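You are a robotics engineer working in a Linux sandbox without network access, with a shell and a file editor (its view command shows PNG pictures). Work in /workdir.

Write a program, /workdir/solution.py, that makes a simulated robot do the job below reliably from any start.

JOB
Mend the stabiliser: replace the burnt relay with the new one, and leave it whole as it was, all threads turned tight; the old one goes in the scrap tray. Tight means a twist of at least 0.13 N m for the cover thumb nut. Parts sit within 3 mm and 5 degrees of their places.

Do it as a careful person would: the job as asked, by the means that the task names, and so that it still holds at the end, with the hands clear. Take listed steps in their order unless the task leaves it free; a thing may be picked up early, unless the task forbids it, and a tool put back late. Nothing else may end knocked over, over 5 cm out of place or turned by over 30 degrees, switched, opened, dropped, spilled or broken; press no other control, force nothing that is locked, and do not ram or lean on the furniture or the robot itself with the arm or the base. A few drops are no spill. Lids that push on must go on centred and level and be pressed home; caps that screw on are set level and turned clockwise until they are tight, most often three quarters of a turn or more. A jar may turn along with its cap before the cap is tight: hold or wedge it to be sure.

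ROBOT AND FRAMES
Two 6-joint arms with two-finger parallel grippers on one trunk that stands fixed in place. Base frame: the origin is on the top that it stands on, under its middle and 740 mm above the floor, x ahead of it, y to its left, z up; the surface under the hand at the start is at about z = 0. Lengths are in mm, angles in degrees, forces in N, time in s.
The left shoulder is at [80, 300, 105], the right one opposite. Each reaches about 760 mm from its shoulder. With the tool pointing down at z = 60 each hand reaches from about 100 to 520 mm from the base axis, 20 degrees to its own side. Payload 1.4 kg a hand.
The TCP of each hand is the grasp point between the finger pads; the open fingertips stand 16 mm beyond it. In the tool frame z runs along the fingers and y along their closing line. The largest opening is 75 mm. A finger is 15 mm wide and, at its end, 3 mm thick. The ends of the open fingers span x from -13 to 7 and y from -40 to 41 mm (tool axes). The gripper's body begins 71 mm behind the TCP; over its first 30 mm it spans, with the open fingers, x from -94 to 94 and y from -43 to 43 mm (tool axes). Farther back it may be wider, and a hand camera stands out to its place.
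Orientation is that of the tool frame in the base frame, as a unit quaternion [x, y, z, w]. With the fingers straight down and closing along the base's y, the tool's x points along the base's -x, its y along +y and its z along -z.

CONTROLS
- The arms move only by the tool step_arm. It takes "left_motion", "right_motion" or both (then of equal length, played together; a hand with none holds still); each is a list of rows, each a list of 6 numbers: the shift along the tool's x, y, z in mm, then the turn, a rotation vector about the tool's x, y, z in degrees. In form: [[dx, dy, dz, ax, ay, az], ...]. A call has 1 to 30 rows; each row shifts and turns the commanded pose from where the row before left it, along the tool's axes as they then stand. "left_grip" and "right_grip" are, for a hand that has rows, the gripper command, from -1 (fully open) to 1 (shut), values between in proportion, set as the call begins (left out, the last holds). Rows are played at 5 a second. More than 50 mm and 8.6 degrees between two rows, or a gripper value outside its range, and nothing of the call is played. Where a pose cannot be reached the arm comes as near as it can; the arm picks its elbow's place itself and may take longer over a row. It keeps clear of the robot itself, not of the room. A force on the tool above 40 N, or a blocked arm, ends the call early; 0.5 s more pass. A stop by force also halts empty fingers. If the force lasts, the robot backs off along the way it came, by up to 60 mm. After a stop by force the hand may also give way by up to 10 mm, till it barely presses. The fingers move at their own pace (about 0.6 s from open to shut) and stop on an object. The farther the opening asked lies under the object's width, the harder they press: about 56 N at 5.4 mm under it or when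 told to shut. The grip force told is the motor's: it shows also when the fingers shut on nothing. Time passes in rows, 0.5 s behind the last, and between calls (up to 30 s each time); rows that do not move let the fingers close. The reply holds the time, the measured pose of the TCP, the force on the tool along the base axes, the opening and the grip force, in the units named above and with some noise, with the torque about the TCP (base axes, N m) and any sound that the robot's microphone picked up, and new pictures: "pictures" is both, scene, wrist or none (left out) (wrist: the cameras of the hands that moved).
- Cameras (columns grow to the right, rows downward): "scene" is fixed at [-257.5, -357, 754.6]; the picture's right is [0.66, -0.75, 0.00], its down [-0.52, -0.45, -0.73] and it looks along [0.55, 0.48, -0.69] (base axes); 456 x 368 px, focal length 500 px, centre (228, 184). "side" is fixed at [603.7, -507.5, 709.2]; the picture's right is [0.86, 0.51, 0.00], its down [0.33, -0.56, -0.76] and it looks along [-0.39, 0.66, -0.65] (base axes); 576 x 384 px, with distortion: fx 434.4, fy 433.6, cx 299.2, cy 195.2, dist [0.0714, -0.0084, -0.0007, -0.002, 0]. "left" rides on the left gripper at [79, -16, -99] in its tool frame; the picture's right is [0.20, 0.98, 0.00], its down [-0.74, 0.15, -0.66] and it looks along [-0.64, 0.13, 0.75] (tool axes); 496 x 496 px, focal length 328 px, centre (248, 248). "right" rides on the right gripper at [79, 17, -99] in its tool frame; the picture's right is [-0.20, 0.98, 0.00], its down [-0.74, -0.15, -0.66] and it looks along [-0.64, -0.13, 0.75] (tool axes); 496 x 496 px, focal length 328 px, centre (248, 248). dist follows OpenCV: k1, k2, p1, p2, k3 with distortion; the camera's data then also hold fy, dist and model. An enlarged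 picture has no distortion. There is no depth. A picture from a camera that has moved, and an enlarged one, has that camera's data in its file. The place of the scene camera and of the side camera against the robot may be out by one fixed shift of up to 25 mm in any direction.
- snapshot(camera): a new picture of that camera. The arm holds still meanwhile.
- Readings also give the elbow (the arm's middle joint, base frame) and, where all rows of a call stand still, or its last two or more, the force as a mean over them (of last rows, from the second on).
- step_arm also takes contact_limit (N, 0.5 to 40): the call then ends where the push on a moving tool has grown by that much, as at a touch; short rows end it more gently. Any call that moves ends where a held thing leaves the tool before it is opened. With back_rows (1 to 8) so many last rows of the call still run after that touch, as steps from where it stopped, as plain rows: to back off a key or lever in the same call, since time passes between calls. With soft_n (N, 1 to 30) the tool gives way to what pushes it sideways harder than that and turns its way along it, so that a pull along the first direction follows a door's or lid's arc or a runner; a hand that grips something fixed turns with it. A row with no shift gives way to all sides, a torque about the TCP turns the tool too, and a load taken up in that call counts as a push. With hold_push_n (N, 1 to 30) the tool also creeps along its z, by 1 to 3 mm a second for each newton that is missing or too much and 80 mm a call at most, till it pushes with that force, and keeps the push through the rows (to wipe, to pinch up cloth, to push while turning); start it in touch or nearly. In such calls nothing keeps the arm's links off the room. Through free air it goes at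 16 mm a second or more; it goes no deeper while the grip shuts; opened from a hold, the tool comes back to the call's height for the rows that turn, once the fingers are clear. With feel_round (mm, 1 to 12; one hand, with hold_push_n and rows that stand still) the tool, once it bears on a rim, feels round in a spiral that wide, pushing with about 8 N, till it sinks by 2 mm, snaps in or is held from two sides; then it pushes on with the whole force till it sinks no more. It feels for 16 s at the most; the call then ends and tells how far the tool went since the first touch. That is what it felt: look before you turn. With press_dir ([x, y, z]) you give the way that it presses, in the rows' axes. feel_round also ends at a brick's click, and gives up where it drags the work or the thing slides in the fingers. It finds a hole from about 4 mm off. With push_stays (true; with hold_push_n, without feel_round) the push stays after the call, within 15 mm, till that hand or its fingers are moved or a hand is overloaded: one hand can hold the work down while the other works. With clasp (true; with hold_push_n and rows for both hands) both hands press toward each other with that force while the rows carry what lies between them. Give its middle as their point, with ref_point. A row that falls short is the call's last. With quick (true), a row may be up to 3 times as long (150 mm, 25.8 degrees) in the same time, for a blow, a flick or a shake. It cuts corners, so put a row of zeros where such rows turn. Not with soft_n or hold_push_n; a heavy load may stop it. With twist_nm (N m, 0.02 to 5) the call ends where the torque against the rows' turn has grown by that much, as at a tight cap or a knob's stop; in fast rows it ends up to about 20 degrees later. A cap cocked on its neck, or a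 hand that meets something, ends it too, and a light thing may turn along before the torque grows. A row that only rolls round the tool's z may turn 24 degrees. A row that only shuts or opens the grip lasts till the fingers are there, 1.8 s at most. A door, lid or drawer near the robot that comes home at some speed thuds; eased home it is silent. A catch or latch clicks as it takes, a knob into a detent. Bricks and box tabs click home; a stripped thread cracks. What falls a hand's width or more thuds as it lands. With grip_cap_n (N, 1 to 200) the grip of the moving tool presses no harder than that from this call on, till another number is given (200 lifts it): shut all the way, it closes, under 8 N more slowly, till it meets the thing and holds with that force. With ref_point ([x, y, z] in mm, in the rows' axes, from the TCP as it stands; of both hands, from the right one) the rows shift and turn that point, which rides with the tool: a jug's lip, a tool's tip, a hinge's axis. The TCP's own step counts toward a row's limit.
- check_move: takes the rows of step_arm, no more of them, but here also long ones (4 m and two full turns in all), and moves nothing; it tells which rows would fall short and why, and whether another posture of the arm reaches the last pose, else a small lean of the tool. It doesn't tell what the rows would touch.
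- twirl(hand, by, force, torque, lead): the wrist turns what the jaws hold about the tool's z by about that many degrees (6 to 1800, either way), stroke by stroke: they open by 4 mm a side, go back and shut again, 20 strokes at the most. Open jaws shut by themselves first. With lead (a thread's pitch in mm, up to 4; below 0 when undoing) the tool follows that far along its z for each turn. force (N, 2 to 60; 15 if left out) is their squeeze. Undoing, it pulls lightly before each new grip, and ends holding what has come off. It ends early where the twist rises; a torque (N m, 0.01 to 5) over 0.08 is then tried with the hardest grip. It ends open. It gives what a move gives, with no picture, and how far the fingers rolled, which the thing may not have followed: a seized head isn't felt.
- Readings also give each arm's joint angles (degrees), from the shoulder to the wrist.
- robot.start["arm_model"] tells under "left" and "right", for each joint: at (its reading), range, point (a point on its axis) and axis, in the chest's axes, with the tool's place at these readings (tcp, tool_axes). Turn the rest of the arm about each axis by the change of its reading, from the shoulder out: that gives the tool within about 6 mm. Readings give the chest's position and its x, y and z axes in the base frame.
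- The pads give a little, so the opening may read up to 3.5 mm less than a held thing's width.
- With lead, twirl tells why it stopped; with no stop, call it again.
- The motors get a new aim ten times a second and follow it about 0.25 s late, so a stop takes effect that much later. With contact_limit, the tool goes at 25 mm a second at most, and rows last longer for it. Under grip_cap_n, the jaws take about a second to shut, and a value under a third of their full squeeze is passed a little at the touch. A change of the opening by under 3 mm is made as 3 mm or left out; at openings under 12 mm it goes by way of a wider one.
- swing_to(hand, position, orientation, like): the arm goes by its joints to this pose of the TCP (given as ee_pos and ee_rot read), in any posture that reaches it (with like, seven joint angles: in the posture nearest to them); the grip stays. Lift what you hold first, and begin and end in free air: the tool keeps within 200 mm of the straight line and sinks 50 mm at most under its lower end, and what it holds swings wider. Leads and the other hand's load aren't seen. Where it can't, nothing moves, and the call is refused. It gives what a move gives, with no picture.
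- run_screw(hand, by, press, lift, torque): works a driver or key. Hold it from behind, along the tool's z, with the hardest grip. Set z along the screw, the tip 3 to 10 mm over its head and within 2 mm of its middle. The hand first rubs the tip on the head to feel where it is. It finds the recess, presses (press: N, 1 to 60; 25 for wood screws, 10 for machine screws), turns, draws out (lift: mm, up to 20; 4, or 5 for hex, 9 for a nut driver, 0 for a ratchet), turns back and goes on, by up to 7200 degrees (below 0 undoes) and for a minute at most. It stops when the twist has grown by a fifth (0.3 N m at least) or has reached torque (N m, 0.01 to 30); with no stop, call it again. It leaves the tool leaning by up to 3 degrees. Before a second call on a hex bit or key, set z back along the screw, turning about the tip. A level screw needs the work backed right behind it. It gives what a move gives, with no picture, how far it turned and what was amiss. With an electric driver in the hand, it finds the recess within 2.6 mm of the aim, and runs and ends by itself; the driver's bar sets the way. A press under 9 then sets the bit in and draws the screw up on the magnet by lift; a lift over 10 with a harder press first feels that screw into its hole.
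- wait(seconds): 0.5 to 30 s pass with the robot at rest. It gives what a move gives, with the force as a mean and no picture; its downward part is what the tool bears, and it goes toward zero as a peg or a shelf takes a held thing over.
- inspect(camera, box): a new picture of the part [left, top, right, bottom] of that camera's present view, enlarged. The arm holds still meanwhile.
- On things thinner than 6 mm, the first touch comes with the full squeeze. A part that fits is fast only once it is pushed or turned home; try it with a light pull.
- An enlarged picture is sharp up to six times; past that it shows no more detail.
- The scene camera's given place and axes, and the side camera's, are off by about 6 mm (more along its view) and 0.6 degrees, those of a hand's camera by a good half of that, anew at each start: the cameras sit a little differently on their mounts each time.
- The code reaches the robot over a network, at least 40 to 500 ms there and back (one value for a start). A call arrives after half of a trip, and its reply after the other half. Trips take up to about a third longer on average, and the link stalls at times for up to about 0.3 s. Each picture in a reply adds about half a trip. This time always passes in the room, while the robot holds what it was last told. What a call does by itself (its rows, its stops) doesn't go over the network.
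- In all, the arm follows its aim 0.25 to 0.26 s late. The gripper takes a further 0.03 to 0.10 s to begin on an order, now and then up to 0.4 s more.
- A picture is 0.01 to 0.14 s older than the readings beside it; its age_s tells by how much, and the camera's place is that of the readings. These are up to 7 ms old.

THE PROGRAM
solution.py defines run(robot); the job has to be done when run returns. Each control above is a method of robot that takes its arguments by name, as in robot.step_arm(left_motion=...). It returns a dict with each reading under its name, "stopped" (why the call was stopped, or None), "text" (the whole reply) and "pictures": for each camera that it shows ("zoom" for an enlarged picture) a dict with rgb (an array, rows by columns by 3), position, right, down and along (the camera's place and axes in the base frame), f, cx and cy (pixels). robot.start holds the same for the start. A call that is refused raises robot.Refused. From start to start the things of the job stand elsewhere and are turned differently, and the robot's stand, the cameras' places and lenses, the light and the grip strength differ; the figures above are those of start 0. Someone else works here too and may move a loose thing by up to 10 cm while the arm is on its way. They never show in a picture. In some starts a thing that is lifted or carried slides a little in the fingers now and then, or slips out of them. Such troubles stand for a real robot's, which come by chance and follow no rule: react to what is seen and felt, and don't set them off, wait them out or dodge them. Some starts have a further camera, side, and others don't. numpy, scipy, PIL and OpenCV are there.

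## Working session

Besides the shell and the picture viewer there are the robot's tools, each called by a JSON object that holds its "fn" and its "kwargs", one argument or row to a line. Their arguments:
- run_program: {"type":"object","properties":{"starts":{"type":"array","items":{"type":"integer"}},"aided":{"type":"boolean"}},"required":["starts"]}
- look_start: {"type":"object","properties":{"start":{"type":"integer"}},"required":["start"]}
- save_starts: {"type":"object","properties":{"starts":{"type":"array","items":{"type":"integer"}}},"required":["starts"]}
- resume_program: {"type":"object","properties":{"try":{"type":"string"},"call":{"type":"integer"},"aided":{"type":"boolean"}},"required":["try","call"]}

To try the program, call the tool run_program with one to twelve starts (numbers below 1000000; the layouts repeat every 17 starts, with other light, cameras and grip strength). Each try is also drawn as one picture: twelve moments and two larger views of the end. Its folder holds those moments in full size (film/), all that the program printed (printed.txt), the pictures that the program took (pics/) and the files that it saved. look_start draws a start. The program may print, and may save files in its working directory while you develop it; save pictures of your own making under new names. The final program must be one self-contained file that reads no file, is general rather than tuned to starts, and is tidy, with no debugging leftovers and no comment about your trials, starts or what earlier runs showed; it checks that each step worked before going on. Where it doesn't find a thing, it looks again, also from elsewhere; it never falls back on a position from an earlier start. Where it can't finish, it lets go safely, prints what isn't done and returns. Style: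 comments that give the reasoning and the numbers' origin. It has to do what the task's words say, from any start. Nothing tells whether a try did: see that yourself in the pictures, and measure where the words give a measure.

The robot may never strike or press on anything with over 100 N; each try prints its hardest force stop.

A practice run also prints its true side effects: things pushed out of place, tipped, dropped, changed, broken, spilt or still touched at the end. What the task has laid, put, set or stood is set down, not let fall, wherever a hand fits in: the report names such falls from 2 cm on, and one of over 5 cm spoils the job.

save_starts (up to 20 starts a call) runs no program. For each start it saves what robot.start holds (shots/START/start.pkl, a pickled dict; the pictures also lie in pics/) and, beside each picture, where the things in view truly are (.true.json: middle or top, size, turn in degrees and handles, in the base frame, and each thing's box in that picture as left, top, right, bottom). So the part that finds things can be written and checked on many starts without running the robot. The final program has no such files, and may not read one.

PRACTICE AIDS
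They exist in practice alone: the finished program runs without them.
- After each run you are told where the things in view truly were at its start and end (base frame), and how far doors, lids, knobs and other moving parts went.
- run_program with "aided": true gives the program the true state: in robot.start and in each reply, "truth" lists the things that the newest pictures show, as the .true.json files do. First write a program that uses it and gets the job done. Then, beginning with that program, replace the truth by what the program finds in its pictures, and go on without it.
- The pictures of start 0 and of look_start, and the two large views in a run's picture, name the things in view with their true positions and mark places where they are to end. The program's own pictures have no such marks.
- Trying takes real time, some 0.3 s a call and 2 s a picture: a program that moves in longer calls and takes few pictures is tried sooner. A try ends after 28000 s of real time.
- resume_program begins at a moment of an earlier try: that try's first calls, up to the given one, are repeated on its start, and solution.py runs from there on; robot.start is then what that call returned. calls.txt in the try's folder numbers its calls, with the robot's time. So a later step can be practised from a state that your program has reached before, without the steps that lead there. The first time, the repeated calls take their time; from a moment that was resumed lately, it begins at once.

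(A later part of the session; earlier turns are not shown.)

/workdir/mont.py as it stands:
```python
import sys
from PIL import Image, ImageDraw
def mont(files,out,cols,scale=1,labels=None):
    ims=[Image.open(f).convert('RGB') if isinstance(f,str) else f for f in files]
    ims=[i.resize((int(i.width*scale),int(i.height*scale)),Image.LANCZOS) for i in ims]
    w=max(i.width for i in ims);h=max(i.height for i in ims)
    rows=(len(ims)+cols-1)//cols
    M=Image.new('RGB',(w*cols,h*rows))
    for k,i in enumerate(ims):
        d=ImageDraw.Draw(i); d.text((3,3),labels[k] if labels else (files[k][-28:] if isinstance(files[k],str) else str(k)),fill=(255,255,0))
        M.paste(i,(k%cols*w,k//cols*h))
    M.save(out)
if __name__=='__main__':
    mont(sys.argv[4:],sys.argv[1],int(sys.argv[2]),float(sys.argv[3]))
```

```bash
cd /workdir && grep -v "lean \|check_hold" runs/031*/printed.txt | cut -c1-200 | head -190
```

```text
== 0 survey the table call 0 t 0 real 0
   [0] survey/find_mount  1.0 93 [-0.2 -2.6  3.8 -0.1 -0.3  0.1]
   [1] survey/find_mount  0.99 93 [ 4.1 -2.4 -4.4 -0.1 -0.1  0.1]
   [10] identify scene cover [224.    0.   45.6] 0.92 317
  found cover 11.7 [246.3  21.5  83.8] 0 truth ([253.0, 10.0, 99.0], -90.0, 0)
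  leaflet [464.2  70. ] -96 truth ([547.0, 65.0, 133.0], -99.0, 0)
  S [253.   11.4   0.    0.    0.   -0. ] ([253.0, 10.0, 67.0], -90.0, 0) [ 0.1 -0.1  0.2  1.2  0.6  1.2 -0.2  0.8  1.2  0.  -0.2] [-0.4 -0.5  0.9  1.9 -0.6 -4.1  0.2 -0.8  1.5 -0.   0.1] [ 2.6  3.4 -
   [25] survey cover 0.92 301 [-6.7 10.2 -7.6  0.4 -0.2 -0.1]
   [26] survey cover 0.94 317 [-12.2  12.9  -5.2   0.1   0.1   0.1]
   [30] survey  0.55 526 [ 1.9 -0.7 13.   0.1 -2.6 -1.1]
  leaflet [451.4  69. ] -99 truth ([547.0, 65.0, 133.0], -99.0, 0)
== 1 find the parts call 86 t 140.6 real 90
   [35] identify scene holder [216. 212.   0.] 0.97 117
  found holder 140.6 [225.  214.1  10. ] 0 truth ([223.0, 210.0, 10.0], -90.0, 0)
   [44] identify side tray [ 240. -232.    0.] 0.53 119
   [53] identify right tray [ 268. -220.    0.] 1.0 54
  found tray 165.0 [ 238.2 -219.1    2. ] 0 truth ([238.0, -220.0, 13.0], -90.0, 0)
   [69] identify scene new relay [380. 188.   0.] 0.48 86
   [85] identify scene new relay [280.  96. 122.] 0.18 178
   [101] identify side new relay [364. 184.   0.] 0.86 191
  found new relay 165.0 [367.4 179.4  17.5] 21 truth ([359.0, 175.0, 18.0], 20.0, 90)
== 2 undo the first nut call 111 t 165.0 real 115
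   [102] undo/confirm cover 0.88 253 [-0.6  0.  -0.4  0.1 -0.  -0.1]
   [103] undo/confirm cover 0.86 245 [ 2.2  1.6 -0.2  0.1 -0.1  0.3]
   lower undo/put_aside/set_down (-5, 4, 3) [-0.   0.3 -0. ] [0.3 0.3 0.5] [-0.6  1.3 10.2]
  set down [350. 350.   0.] 0
   [106] undo/put_aside/confirm first nut 0.77 71 [ 1.4  0.3  0.2  0.  -0.  -0.3]
== 3 undo the second nut call 231 t 450.9 real 450
   [107] undo/confirm cover 0.94 144 [-1.8 -2.3 -0.9 -0.1  0.1 -0.3]
   [108] undo/confirm cover 0.9 140 [ 0.4  0.1 -0.9 -0.1 -0.   0. ]
   lower undo/put_aside/set_down (-5, 4, 3) [0.4 0.1 0.5] [-0.4 -0.9 -0.2] [-1.3 -0.2  4.9]
  set down [ 450. -300.    0.] 0
   [111] undo/put_aside/confirm second nut 0.73 71 [ 0.7 -0.2  0.6 -0.  -0.1 -0.4]
== 4 take the cover off call 355 t 732.1 real 788
  move cover right b30 [  0.   0. 146.] None
   [112] take_cover_off/fetch/pick/confirm cover 0.88 126 [-1.4  0.7 -0.7 -0.1  0.1  0.1]
   lower take_cover_off/fetch/pick (1.5, 6) [ 0.4 -0.1 -0.2] [ 0.2  0.2 -0.3] [2.  2.6 2.6]
   [113] take_cover_off/fetch/pick/confirm cover 0.82 95 [ 1.8 -0.4 -0.1 -0.1  0.1 -0.2]
   ! 775.6 stopped in row 7 (right hand): the held thing left the tool; the commanded pose is now the measured one  take_cover_off/put_aside/set_down/carry_over/go
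Trouble: the cover slipped out of the fingers.
   [122] identify scene cover [ 268. -356.    0.] 0.27 78
   [131] identify scene cover [432. -72.   0.] 0.38 87
   [140] identify side cover [ 208. -360.    0.] 0.34 115
   [149] identify right cover [ 312. -384.    0.] 0.97 114
  found cover 797.0 [ 281.7 -399.1   38.2] -79 truth ([281.0, -400.0, 53.0], -169.0, 0)
   [150] recover/study/confirm cover 0.86 192 [ 3.2 -0.6  0.4  0.  -0.2 -0.5]
== 5 look inside call 403 t 803.2 real 852
   [151] look_inside/study/confirm chassis 0.81 339 [-1.8 -0.5  0.8  0.1  0.2  0.2]
   [152] look_inside/study/confirm chassis 0.65 365 [ 1.8  0.6  0.6  0.1 -0.   0.1]
   [153] look_inside/study/confirm burnt relay 0.66 125 [ 1.   1.3 -0.5  0.3 -0.1  0.5]
   [154] look_inside/study/confirm burnt relay 0.63 126 [ 1.1 -0.9  0.4 -0.1 -0.2  0. ]
   [155] look_inside/study/confirm burnt relay 0.64 127 [-0.9 -1.2  0.2 -0.2  0.1  0.1]
   [156] look_inside/study/confirm burnt relay 0.63 126 [-1.1  0.9  0.5  0.   0.2  0.1]
== 6 pull the burnt relay call 416 t 823.2 real 865
  pull right b10 [-0.9  0.  33.9] [262.5  35.2 122.2] 42.0
   [157] pull/pick/confirm burnt relay 0.82 132 [ 0.6 -0.9 -0.9  0.1  0.3 -0.7]
   lower pull/pick (1.5, 6) [-0.2  0.3  0.2] [ 0.9  0.8 -0.4] [0.6 0.6 2. ]
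   [158] pull/pick/confirm burnt relay 0.84 124 [-1.  -0.  -1.  -0.2  0.7  0.1]
   ! 903.8  pop pull/lean
== 7 put it in the scrap tray call 472 t 920.9 real 984
   [161] scrap/confirm tray 0.9 70 [ 1.4 -1.   0.1 -0.1  0.  -0.5]
   lower scrap/set_down (-5, 4, 3) [ 0.1  1.1 -0.2] [ 3.1  0.9 -1.6] [-0.4  1.6  6.3]
  set down [ 254.7 -229.    21.6] 60
   [164] scrap/check_tray/confirm tray 0.94 111 [-1.3 -0.2 -1.1  0.5 -0.2  0.5]
== 8 plug the new relay in call 499 t 963.2 real 1030
   [165] plug/study/confirm new relay 0.71 217 [ 0.7 -1.  -0.6  0.1  0.5  0. ]
   [166] plug/study/confirm new relay 0.58 217 [-0.7 -0.8 -0.6  0.4  0.2 -0.1]
   [167] plug/study/confirm new relay 0.72 218 [-0.8  1.  -0.6 -0.1 -0.3 -0.2]
   [168] plug/study/confirm new relay 0.58 217 [-0.1  1.  -1.4 -0.3  0.2  0.1]
  move new relay left b90 [-0. -5. 29.] [186.8 557.6  17.5]
   [169] plug/fetch/pick/confirm new relay 0.88 184 [ 0.1 -0.2  0.7 -0.4 -0.3  0.1]
   lower plug/fetch/pick (1.5, 6) [-0.1  0.   0. ] [ 0.2  0.3 -0.8] [ 0.6 -0.4  1.5]
   [170] plug/fetch/pick/confirm new relay 0.82 150 [-0.2  0.3  0.4  0.3 -0.2 -0.1]
   lower plug/fetch/set_down (-5, 4, 3) [-0.1  0.1 -0.1] [-0.1  0.5 -0.6] [1.7 1.4 8.3]
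  set down [186.8 557.6  17.5] 90
   [173] plug/fetch/study/confirm new relay 0.8 152 [ 0.3 -0.3  0.1  0.1  0.2 -0.3]
   [174] plug/fetch/study/confirm new relay 0.73 154 [-0.4 -0.3  0.1  0.1 -0.2 -0.2]
   [175] plug/fetch/study/confirm new relay 0.74 152 [-0.3  0.3  0.1 -0.2 -0.2 -0.2]
   [176] plug/fetch/study/confirm new relay 0.78 152 [ 0.4  0.3  0.1 -0.1  0.1 -0.3]
  move new relay left b60 [-0.  -4.3 31.5] [225.  214.1  24. ]
   [177] plug/fetch/pick/confirm new relay 0.75 124 [ 0.2  0.8 -1.8  0.  -0.3  0. ]
   lower plug/fetch/pick (1.5, 6) [ 0.3 -0.1  0.2] [-0.8 -0.3 -0.2] [-1.3 -0.8  0.2]
   [178] plug/fetch/pick/confirm new relay 0.74 110 [-0.1  0.7  0.8  0.1  0.2 -0.1]
   [181] plug/fetch/stand_up/insert/confirm holder 0.88 50 [-1.4 -4.2 -0.5 -0.2  0.   0.1]
   [184] plug/fetch/stand_up/insert/confirm holder 0.87 83 [ 0.6  0.  -0.7 -0.4  0.  -0.1]
   lower plug/fetch/stand_up/insert (8.5, 12, 14) [-0.6 -0.3 -0.1] [-0.5  0.4  7.2] [ 1.1  1.6 -2. ]
   lower plug/fetch/stand_up (-3, 4, 3) [ 0.   1.1 -0. ] [ 2.4 -1.   1.4] [-0.7 -2.5  7.8]
   [185] plug/fetch/study/confirm new relay 0.67 192 [-1.4  0.9  0.  -0.3 -0.4  0.7]
   [186] plug/fetch/study/confirm new relay 0.64 193 [ 0.8  1.3  0.1 -0.4  0.2  0.7]
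   [187] plug/fetch/study/confirm new relay 0.62 192 [ 1.3 -0.7  0.1  0.4  0.4  0.8]
   [188] plug/fetch/study/confirm new relay 0.62 192 [-0.8 -1.3  0.1  0.3 -0.1  0.9]
  move new relay left b20 [-1.7  0.  33.7] None
   [189] plug/fetch/pick/confirm new relay 0.73 195 [ 0.3  0.3  0.6  0.   0.1 -0.4]
   lower plug/fetch/pick (1.5, 6) [ 0.  -0.1 -0. ] [-0.3 -0.7 -1.1] [0.1 1.5 1.5]
   [190] plug/fetch/pick/confirm new relay 0.58 184 [ 1.  -0.6  0.6  0.1 -0.3 -0.2]
   [193] plug/insert/confirm chassis 0.8 237 [ 0.7  0.4  0.1  0.1  0.1 -0.2]
   [196] plug/insert/confirm chassis 0.83 197 [ 1.1  0.5  0.2 -0.   0.1  0.5]
   lower plug/insert (8.5, 12, 14) [0.1 0.1 0.1] [ 0.2 -0.1  8.4] [-0.4 -3.4  5.4]
   ! 1177.5  snap plug/bear/lean
   [197] plug/confirm new relay 0.71 192 [-0.1 -1.3  0.3  0.3  0.4 -0.4]
== 9 put the cover on call 650 t 1188.9 real 1249
  move cover right b30 [  0.   0. 146.] None
   [198] put_cover_on/study/confirm chassis 0.9 287 [-3.2 -0.9  0.6 -0.1  0.3 -0.2]
   [199] put_cover_on/study/confirm chassis 0.7 325 [ 3.3  0.9  0.5  0.2 -0.3 -0.2]
  move cover right b30 [  0.   0. 146.] None
   [200] put_cover_on/fetch/pick/confirm cover 0.94 118 [-0.9  1.3  0.7  0.  -0.2  0.1]
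   lower put_cover_on/fetch/pick (1.5, 6) [0.1 0.2 0. ] [ 0.8 -0.3  1.3] [ 0.  -0.1  1.3]
   [201] put_cover_on/fetch/pick/confirm cover 0.86 106 [-0.   0.2  0.5  0.  -0.1  0.1]
   [204] put_cover_on/insert/confirm chassis 0.0 0 [0. 0. 0. 0. 0. 0.]
   [207] put_cover_on/insert/confirm chassis 0.0 0 [0. 0. 0. 0. 0. 0.]
   lower put_cover_on/insert (3, 12, 27) [-0.   0.2  0.2] [0.6 0.3 2.7] [ 2.5  2.3 -1.3]
   lower put_cover_on (-4, 5, 3) [-0.5  0.2 -0.2] [-0.   0.4  0.3] [-0.5 -1.1  0.2]
   [208] put_cover_on/study/confirm cover 0.84 158 [ 3.  -1.3 -0.3 -0.1  0.  -0.5]
== 10 tighten the first nut call 719 t 1282.7 real 1333
  move first nut left b0 [ 0.  0. 19.] None
   [209] screw_on/fetch/pick/confirm first nut 0.75 71 [ 0.9 -0.4 -0.  -0.   0.  -0.5]
   lower screw_on/fetch/pick (1.5, 6) [-0.1 -0.2  0.2] [-1.6  0.3 -1.3] [ 0.5 -0.4  1.4]
   [210] screw_on/fetch/pick/confirm first nut 0.67 71 [ 0.4 -0.2 -0.1 -0.   0.  -0. ]
   [213] screw_on/insert/confirm cover 0.9 155 [-1.8  0.7 -0.6 -0.1 -0.   0.2]
   [216] screw_on/insert/confirm cover 0.86 145 [ 0.6 -0.3 -0.5 -0.1 -0.1  0. ]
   lower screw_on/insert (8, 12, 11) [-0.   0.4 -0.1] [ 0.8 -0.1  7.3] [ 2.8 -0.8  0.9]
   ! 1522.5 stopped in row 28 (left hand): the torque grew by the amount asked; the commanded pose is now the measured one  screw_on
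   [217] screw_on/confirm cover 0.81 213 [ 0.1  1.5 -0.6  0.1  0.  -0.1]
   [218] screw_on first nut 0.71 71 [-0.1  0.3  0.4  0.  -0.2 -0. ]
== 11 tighten the second nut call 827 t 1551.9 real 1607
  move second nut right b0 [ 0.  0. 19.] None
   [219] screw_on/fetch/pick/confirm second nut 0.74 71 [ 1.  -0.3 -0.1 -0.  -0.  -0.1]
   lower screw_on/fetch/pick (1.5, 6) [ 0.1 -0.   0.1] [-0.1 -0.  -0.5] [ 0.3 -0.4  1.5]
   [220] screw_on/fetch/pick/confirm second nut 0.74 71 [ 0.2 -0.1 -0.9  0.   0.1 -0. ]
   [223] screw_on/insert/confirm cover 0.95 142 [ 0.1 -0.8 -0.8 -0.1  0.   0.1]
   [226] screw_on/insert/confirm cover 0.98 125 [ 1.6 -0.8 -0.9 -0.1  0.  -0.2]
   lower screw_on/insert (8, 12, 11) [ 0.1 -0.3  0. ] [-0.4  0.4  6.4] [3.4 6.  3.9]
   ! 1785.6 stopped in row 25 (right hand): the torque grew by the amount asked; the commanded pose is now the measured one  screw_on
   ! 1831.0 stopped in row 5 (right hand): the torque grew by the amount asked; the commanded pose is now the measured one  screw_on
   [227] screw_on/confirm cover 0.9 138 [-0.9 -1.2 -0.5 -0.1  0.1  0.1]
   [228] screw_on second nut 0.76 71 [ 0.6  0.1  0.   0.2  0.1 -0. ]
== 12 clear the hands call 958 t 1854.4 real 1927
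== END call 960 t 1858.1 real 1929
```

View /workdir/runs/031_start0/film.png

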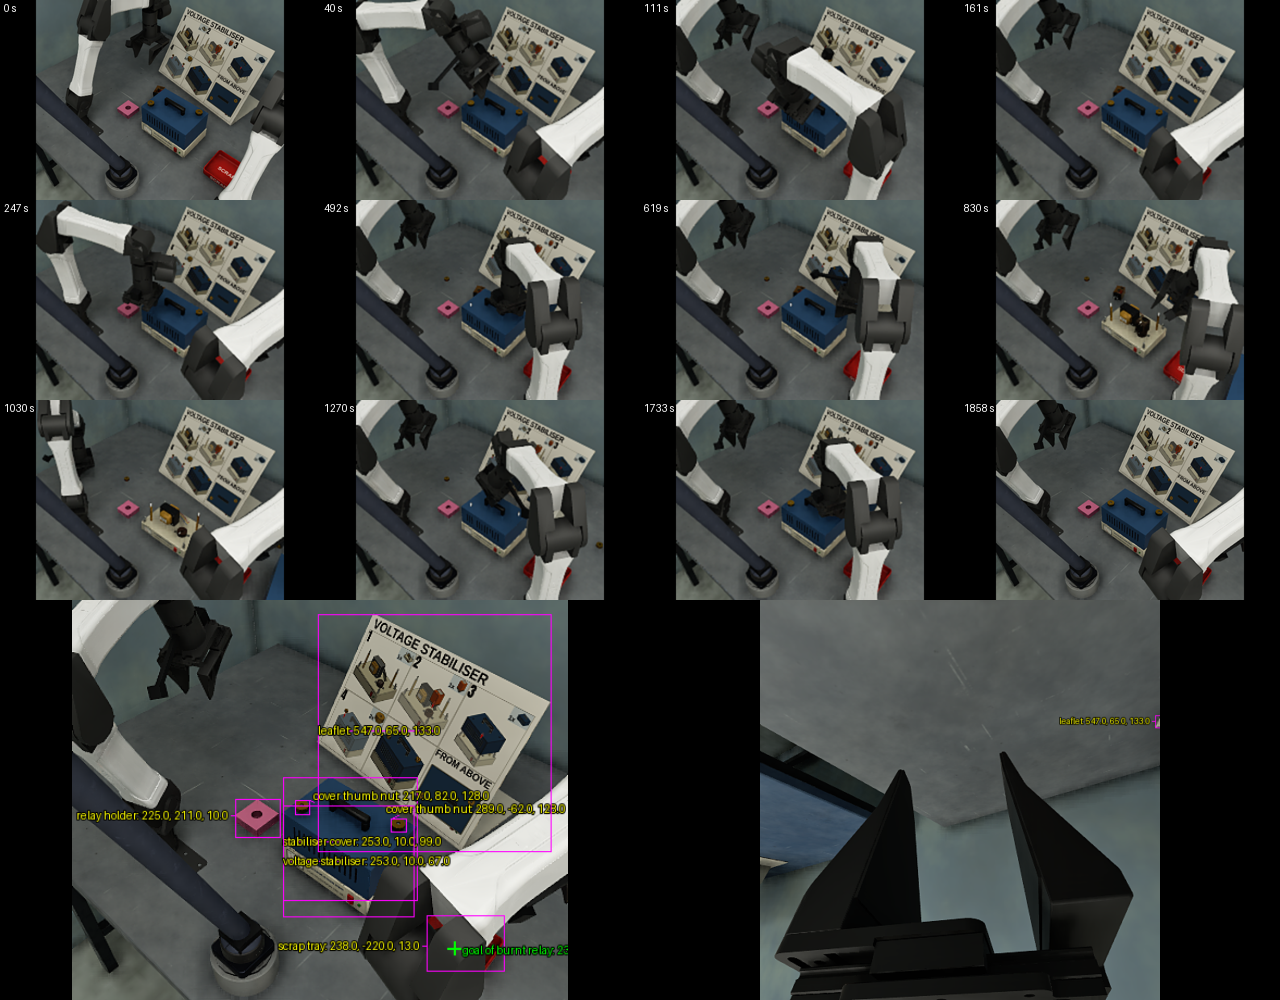

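```bash
cd /workdir && sed -n '368,392p' runs/031*/calls.txt | cut -c1-220; sed -n '235,262p' runs/031*/calls.txt | cut -c1-200; ls runs/031*/film; grep "check_hold" runs/031*/printed.txt | cut -c1-150; python3 dev.py 031 113 149 153 165 185 190 199 202 203 208 211 228
```

```text
368 751.1 s step_arm
369 752.4 s step_arm
370 753.5 s step_arm
371 754.8 s step_arm
372 756.2 s step_arm
373 757.3 s step_arm
374 758.8 s step_arm
375 759.9 s step_arm
376 761.2 s step_arm
377 762.8 s step_arm
378 764.5 s step_arm
379 767.6 s step_arm
380 769.9 s step_arm
381 772.5 s step_arm
382 775.6 s step_arm
383 777.4 s step_arm
384 778.5 s step_arm
385 779.8 s step_arm
386 781.2 s step_arm
387 782.6 s step_arm
388 784.9 s step_arm
389 785.4 s snapshot
390 786.3 s inspect
391 787.4 s inspect
392 788.5 s snapshot
235 459.5 s step_arm
236 461.3 s step_arm
237 463.0 s step_arm
238 464.1 s step_arm
239 464.6 s inspect
240 465.9 s step_arm
241 467.1 s step_arm
242 468.2 s step_arm
243 469.3 s step_arm
244 470.4 s step_arm
245 470.8 s inspect
246 472.6 s step_arm
247 473.7 s step_arm
248 474.8 s step_arm
249 476.0 s step_arm
250 477.5 s step_arm
251 481.5 s step_arm
252 482.7 s step_arm
253 483.8 s step_arm
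254 485.6 s step_arm
255 492.4 s step_arm
256 494.2 s step_arm
257 496.0 s step_arm
258 497.5 s step_arm
259 504.1 s step_arm
260 505.2 s step_arm
261 506.4 s step_arm
262 507.7 s step_arm
00_0s.png
01_40s.png
02_111s.png
03_161s.png
04_247s.png
05_492s.png
06_619s.png
07_830s.png
08_1030s.png
09_1270s.png
10_1733s.png
11_1858s.png
   [104] undo/put_aside/set_down/carry_over/check_hold first nut 0.43 32 [-0.5 -0.1 -0.3 -0.   0.1 -0. ]
   [105] undo/put_aside/set_down/carry_over/check_hold first nut 0.8 32 [-0.1  0.  -2.6  0.   4.7 -0. ]
   [109] undo/put_aside/set_down/carry_over/check_hold second nut 0.72 32 [ 1.3 -0.1 -0.2 -0.   0.2 -0. ]
   [110] undo/put_aside/set_down/carry_over/check_hold second nut 0.72 32 [ 1.4 -0.1 -0.3 -0.   0.2 -0. ]
   [159] scrap/carry_over/check_hold burnt relay 0.82 71 [ 0.   0.   0.8 -0.1  1.1 -0. ]
   [160] scrap/carry_over/check_hold burnt relay 0.85 71 [ 0.9 -0.   0.  -0.6 -1.6  0. ]
   [162] scrap/set_down/carry_over/check_hold burnt relay 0.76 75 [ 0.  -0.   0.1 -0.   0.1 -0. ]
   [163] scrap/set_down/carry_over/check_hold burnt relay 0.72 81 [ 0.1 -0.   0.9  0.2  0.9 -0. ]
   [171] plug/fetch/set_down/carry_over/check_hold new relay 0.82 117 [-0.1  0.1  0.5 -0.   0.  -0.2]
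   [172] plug/fetch/set_down/carry_over/check_hold new relay 0.81 117 [-0.1  0.1  0.5 -0.  -0.  -0.2]
   [179] plug/fetch/stand_up/insert/carry_over/check_hold new relay 0.78 92 [-0.1  1.7 -0.3  3.3 -0.1 -0.1]
   [180] plug/fetch/stand_up/insert/carry_over/check_hold new relay 0.78 91 [-0.1  1.7 -0.2  3.7  0.  -0.2]
   [182] plug/fetch/stand_up/insert/check_hold new relay 0.71 91 [-0.  -0.   0.   0.4  0.  -0. ]
   [183] plug/fetch/stand_up/insert/check_hold new relay 0.74 91 [-0.   0.   0.   0.6  0.  -0.1]
   [191] plug/insert/carry_over/check_hold new relay 0.68 137 [ 1.5  0.1 -2.6  0.  -2.5 -0. ]
   [192] plug/insert/carry_over/check_hold new relay 0.69 137 [ 1.6  0.1 -2.6  0.  -2.5 -0.1]
   [194] plug/insert/check_hold new relay 0.67 137 [ 0.1  0.  -0.  -0.  -0.  -0. ]
   [195] plug/insert/check_hold new relay 0.65 137 [ 0.  0. -0. -0. -0. -0.]
   [202] put_cover_on/insert/carry_over/check_hold cover 0.97 97 [-0.   2.4 -5.6  1.2  0.  -0.1]
   [203] put_cover_on/insert/carry_over/check_hold cover 0.97 97 [ 0.1  2.5 -5.6  1.2 -0.  -0.1]
   [205] put_cover_on/insert/check_hold cover 0.94 97 [ 0.1  0.3 -0.2  0.1 -0.1  0. ]
   [206] put_cover_on/insert/check_hold cover 0.94 97 [ 0.1  0.3 -0.2  0.1 -0.1  0. ]
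   [211] screw_on/insert/carry_over/check_hold first nut 0.93 33 [-0.2  0.1 -2.   0.1  1.4  0. ]
   [212] screw_on/insert/carry_over/check_hold first nut 0.86 33 [ 0.7  0.3 -3.   0.1 -0.1 -0. ]
   [214] screw_on/insert/check_hold first nut 0.86 33 [ 0.3  0.  -0.4  0.1 -0.2  0. ]
   [215] screw_on/insert/check_hold first nut 0.83 33 [ 0.7  0.1 -0.8  0.1 -1.  -0. ]
   [221] screw_on/insert/carry_over/check_hold second nut 0.74 33 [-0.3 -0.2 -0.   0.   0.3  0. ]
   [222] screw_on/insert/carry_over/check_hold second nut 0.74 33 [-0.8  0.   0.6  0.4  1.7  0. ]
   [224] screw_on/insert/check_hold second nut 0.83 32 [-0.1  0.1  0.1 -0.  -0.1  0. ]
   [225] screw_on/insert/check_hold second nut 0.85 32 [-0.1  0.   0.1 -0.  -0.2  0. ]
```

View /workdir/v/a.png

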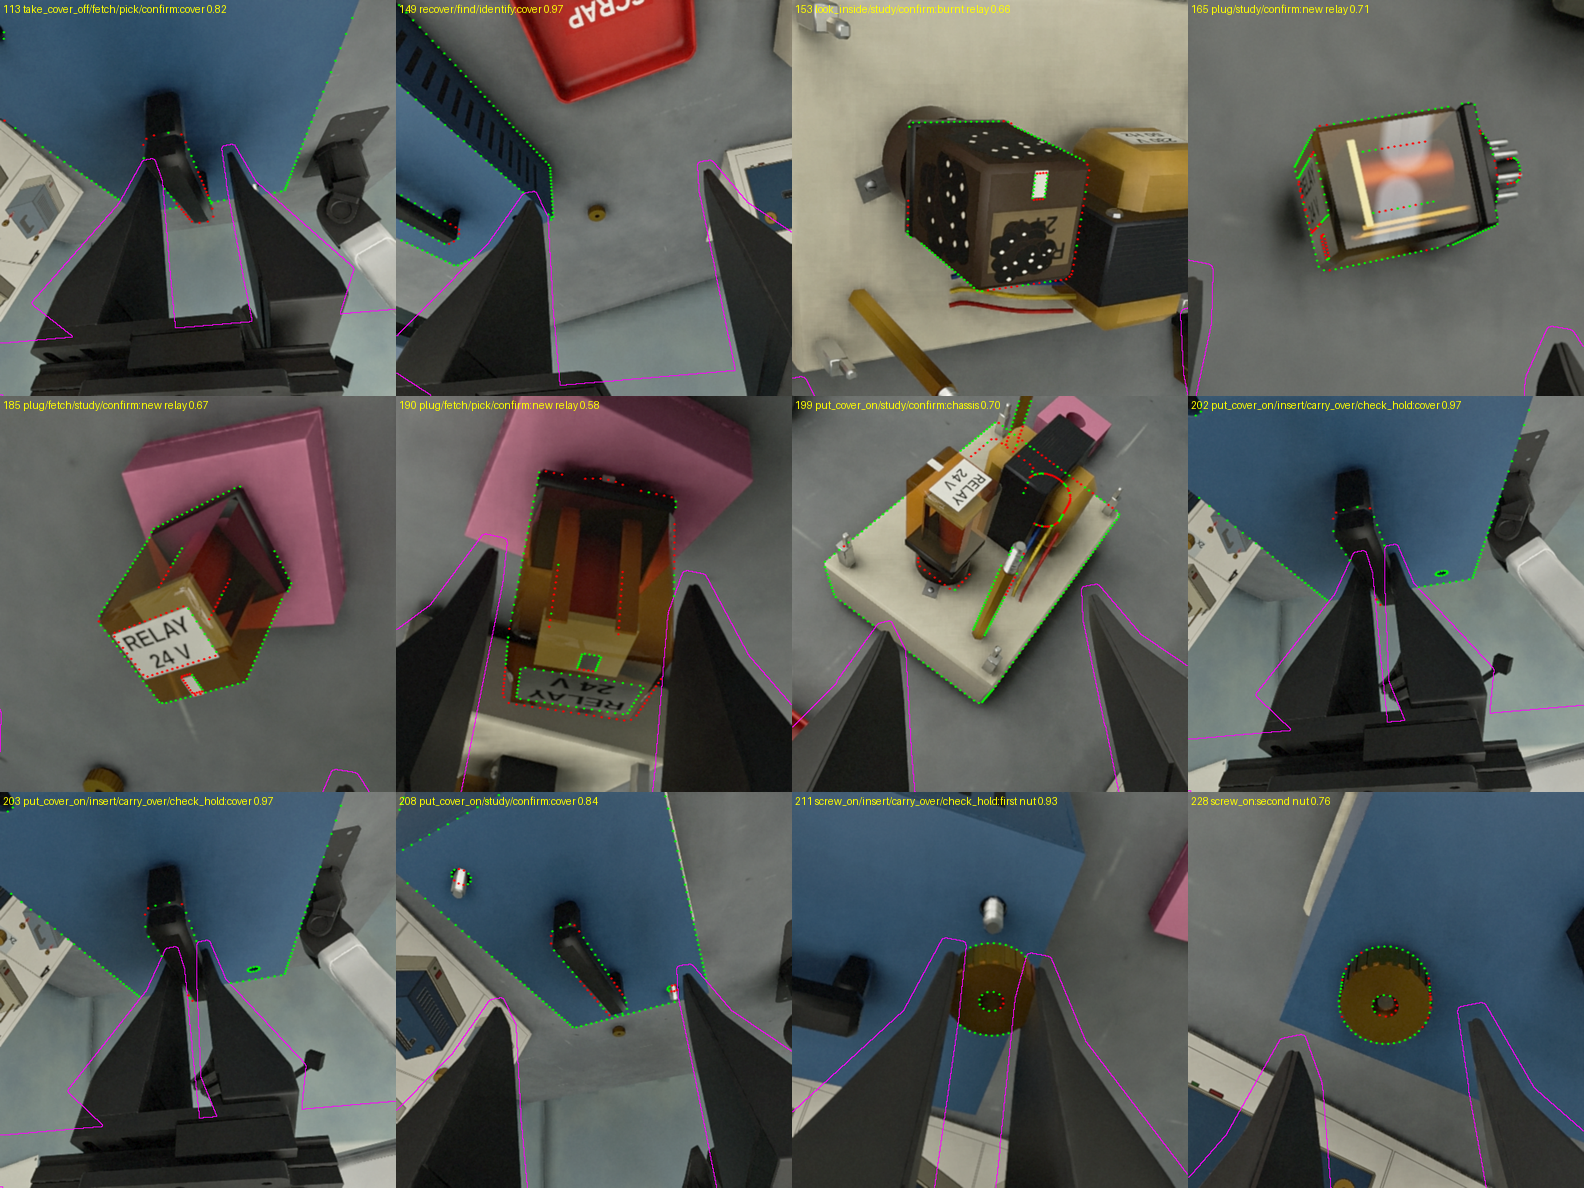

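```bash
cd /workdir && grep "lean " runs/031*/printed.txt | cut -c1-130 | head -62
```

```text
   lean undo/_lean l [215.9  82.7 142.6] [ -3.7   2.  -11.9] [-4.5 -1.1 -0.5] 19.5 [np.float64(-0.2)]
   lean undo/_lean l [216.7  84.2 143.8] [ -3.7   1.1 -13.1] [-3.3 -1.  -0.9] 19.5 [np.float64(-0.1)]
   lean undo/_lean l [215.9  83.2 144.2] [ -2.1   2.  -11.6] [-3.1 -0.1 -0.7] 19.5 [np.float64(-0.5)]
   lean undo/_lean l [215.8  83.2 144.6] [ -1.4   0.3 -10.8] [-2.3  0.3 -0.5] 19.5 [np.float64(-0.3)]
   lean undo/_lean l [216.1  82.8 145.5] [ -2.3   0.8 -14.3] [-3.3 -0.4 -0.5] 19.5 [np.float64(0.1)]
   lean undo/_lean l [215.9  83.1 146.1] [ -3.3   0.7 -13.2] [-3.8 -1.2 -0.8] 19.5 [np.float64(-0.5)]
   lean undo/_lean l [215.6  83.  146.5] [ -2.5   2.3 -12.7] [-2.3 -0.3 -0.7] 19.5 [np.float64(0.7)]
   lean undo/_lean l [215.7  82.7 147.5] [ -3.5   1.2 -11.7] [-3.  -0.9 -0.7] 19.5 [np.float64(1.0)]
   lean undo/_lean l [215.5  82.8 148.2] [ -3.5   1.6 -13.1] [-2.4 -1.6 -0.7] 19.5 [np.float64(-0.1)]
   lean undo/_lean l [214.8  85.6 156.7] [-0.4  0.  -2.4] [-0.1 -0.6  0.1] 19.1 [np.float64(0.9)]
   lean undo/_lean r [289.1 -62.5 142.7] [ -1.5  -4.2 -11.4] [ 1.3 -3.3 -0.3] 19.5 [np.float64(-1.0)]
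   lean undo/_lean r [288.7 -62.9 142.7] [ -1.3  -4.5 -11.4] [ 1.3 -2.7 -0.3] 19.5 [np.float64(0.1)]
   lean undo/_lean r [288.6 -62.5 144.5] [ -1.4  -3.8 -11. ] [ 2.5 -3.4 -0.1] 19.5 [np.float64(-0.3)]
   lean undo/_lean r [288.4 -62.8 144.6] [ -2.8  -4.9 -12. ] [ 2.  -2.7 -1.1] 19.5 [np.float64(0.4)]
   lean undo/_lean r [289.  -62.6 145.3] [ -1.8  -4.9 -10. ] [ 2.  -2.7  0.2] 19.5 [np.float64(-0.3)]
   lean undo/_lean r [289.4 -62.5 145.8] [ -1.1  -3.5 -10.7] [ 1.1 -1.8 -0.3] 19.5 [np.float64(0.1)]
   lean undo/_lean r [289.  -62.7 147.6] [ -3.5  -4.9 -11.6] [ 1.8 -2.5 -0.2] 19.5 [np.float64(0.9)]
   lean undo/_lean r [289.4 -62.8 148.7] [ -1.6  -3.8 -12.6] [ 2.1 -3.1 -0.1] 19.5 [np.float64(-0.8)]
   lean undo/_lean r [289.2 -63.1 147.9] [ -2.8  -3.7 -12.7] [ 1.7 -3.3 -0.3] 19.5 [np.float64(0.0)]
   lean undo/_lean r [289.5 -62.2 157.7] [-0.1 -0.4 -1.3] [ 0.1 -0.7 -0.3] 19.5 [np.float64(0.2)]
   lean pull/_lean r [241.9 -35.6  98.4] [-0.9 -2.1 -4.4] [ 0.9 -1.4 -0.2] 34.3 [np.float64(15.1)]
   lean pull/_lean r [241.4 -35.8  98.9] [ 2.1 -1.4 -9.2] [ 0.9 -2.3  0.4] 34.3 [np.float64(14.7)]
   lean pull/_lean r [240.8 -35.8  99.3] [  2.6  -1.2 -13.4] [ 1.5 -1.9  0.7] 34.3 [np.float64(14.8)]
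   lean pull/_lean r [241.  -35.1 100.1] [  6.1   3.7 -11.5] [ 1.  -1.5 -0.2] 34.3 [np.float64(15.8)]
   lean pull/_lean r [240.3 -35.7 100.7] [  7.9   4.3 -16.6] [ 1.6 -2.  -0.1] 34.3 [np.float64(14.7)]
   lean pull/_lean r [239.9 -35.4 101.5] [  6.6   6.  -18. ] [ 1.2 -2.7  0.6] 34.3 [np.float64(18.8)]
   lean pull/_lean r [239.1 -35.9 101.9] [  9.1   7.6 -19.6] [ 1.9 -2.1  0.4] 34.3 [np.float64(21.0)]
   lean pull/_lean r [238.5 -36.4 103.7] [  9.5   7.8 -19.4] [ 1.4 -2.3  0.5] 34.3 [np.float64(23.7)]
   lean pull/_lean r [237.5 -34.8 147.8] [ 1.2 -1.3 -2.4] [0.7 0.8 0.9] 34.3 [np.float64(23.5)]
   lean plug/bear/_lean l [239.9 -34.4 106.3] [-0.8 -0.1  6.7] [0.4 1.3 0. ] 34.3 [np.float64(-0.3)]
   lean plug/bear/_lean l [239.9 -34.2 105.6] [ 0.  -1.3  9.8] [1.  1.8 0.5] 34.3 [np.float64(-1.0)]
   lean plug/bear/_lean l [239.5 -34.1 105.2] [-0.2 -0.5 12.8] [ 1.2  1.8 -0.1] 34.3 [np.float64(-0.4)]
   lean plug/bear/_lean l [239.7 -33.9 104.2] [-1.4 -0.5 15. ] [ 1.7  1.4 -0.2] 34.3 [np.float64(-0.2)]
   lean plug/bear/_lean l [239.7 -33.9 103.2] [-1.9  1.  17.1] [ 1.9  1.4 -0.1] 34.3 [np.float64(-0.7)]
   lean plug/bear/_lean l [240.  -34.1 102.7] [-2.9  2.4 18.8] [2.  1.1 0.3] 34.3 [np.float64(0.3)]
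   lean plug/bear/_lean l [239.9 -34.4  98.3] [-2.5  2.6 20.3] [ 3.2  2.3 -0.1] 34.3 [np.float64(0.3)]
   lean plug/ease/bear/_lean l [240.7 -35.   99.2] [-2.9  4.2 10.6] [-0.9 -0.1 -0.3] 34.3 [np.float64(-0.3)]
   lean plug/ease/bear/_lean l [241.2 -35.7 100.2] [-3.5  5.5  3.1] [-2.1 -0.6 -0.4] 34.3 [np.float64(0.1)]
   lean rew_on/tighten/_lean l [216.7  83.  141.1] [-1.2  1.4  0. ] [ 0.1 -1.3  0. ] 19.8 [np.float64(-0.2)]
   lean rew_on/tighten/_lean l [216.8  82.1 141.1] [-0.2  0.1 -0.2] [-0.5 -0.3  1.3] 19.5 [np.float64(0.1)]
   lean rew_on/tighten/_lean l [216.9  81.9 141.2] [-1.9  2.  -0.6] [ 0.1 -1.2  2.2] 19.1 [np.float64(-1.1)]
   lean rew_on/tighten/_lean l [216.8  81.8 141.2] [-1.2  2.1 -0.5] [-0.7 -0.5  2.7] 19.1 [np.float64(-0.5)]
   lean rew_on/tighten/_lean l [216.8  81.8 141.1] [-0.6  0.1 -0.2] [ 1.1 -1.7  3.9] 19.1 [np.float64(0.3)]
   lean rew_on/tighten/_lean r [288.9 -62.1 138.7] [2.4 0.2 0.7] [1.  1.9 2.5] 20.8 [np.float64(0.4)]
   lean rew_on/tighten/_lean r [289.  -62.1 138.9] [3.8 2.1 2.6] [0.8 2.4 2.8] 20.8 [np.float64(-0.3)]
   lean rew_on/tighten/_lean r [288.9 -62.1 138.9] [2.5 2.  3.2] [0.8 0.5 2.7] 20.8 [np.float64(0.5)]
   lean rew_on/tighten/_lean r [288.8 -62.3 139.1] [4.3 2.7 1.8] [0.2 1.1 2.8] 20.8 [np.float64(-0.1)]
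   lean rew_on/tighten/_lean r [288.5 -62.1 139.1] [4.1 1.9 2.9] [0.9 0.7 2.4] 20.5 [np.float64(-0.4)]
   lean rew_on/tighten/_lean r [288.8 -61.9 139.1] [1.9 0.9 0.4] [1.3 0.1 1.4] 20.5 [np.float64(-1.3)]
   lean rew_on/tighten/_lean r [288.8 -61.3 139. ] [2.6 2.  2.4] [ 0.6 -0.1  0.4] 19.8 [np.float64(0.1)]
   lean rew_on/tighten/_lean r [289.4 -60.9 139. ] [3.5 2.2 2.3] [1.7 1.8 0.7] 19.5 [np.float64(-0.3)]
   lean rew_on/tighten/_lean r [289.4 -61.3 139. ] [4.3 2.  3.2] [1.9 0.9 2.3] 19.5 [np.float64(0.7)]
   lean rew_on/tighten/_lean r [289.  -60.9 139.1] [3.5 1.7 2.8] [1.7 0.6 3. ] 19.5 [np.float64(0.0)]
   lean rew_on/tighten/_lean r [289.1 -61.2 139.1] [4.4 1.5 2.3] [ 2.7 -0.1  2.8] 19.5 [np.float64(-0.6)]
   lean rew_on/tighten/_lean r [288.5 -60.7 139.1] [5.  0.8 3. ] [3.5 0.8 3.1] 19.5 [np.float64(-0.6)]
   lean rew_on/tighten/_lean r [290.4 -61.6 140.8] [-0.2  1.1  2.4] [-0.3  1.1  3.2] 19.1 [np.float64(-0.3)]
   lean rew_on/tighten/_lean r [290.3 -61.9 140.9] [-2.7 -2.6 -0.6] [ 1.6 -0.1  5.6] 19.5 [np.float64(-0.1)]
```

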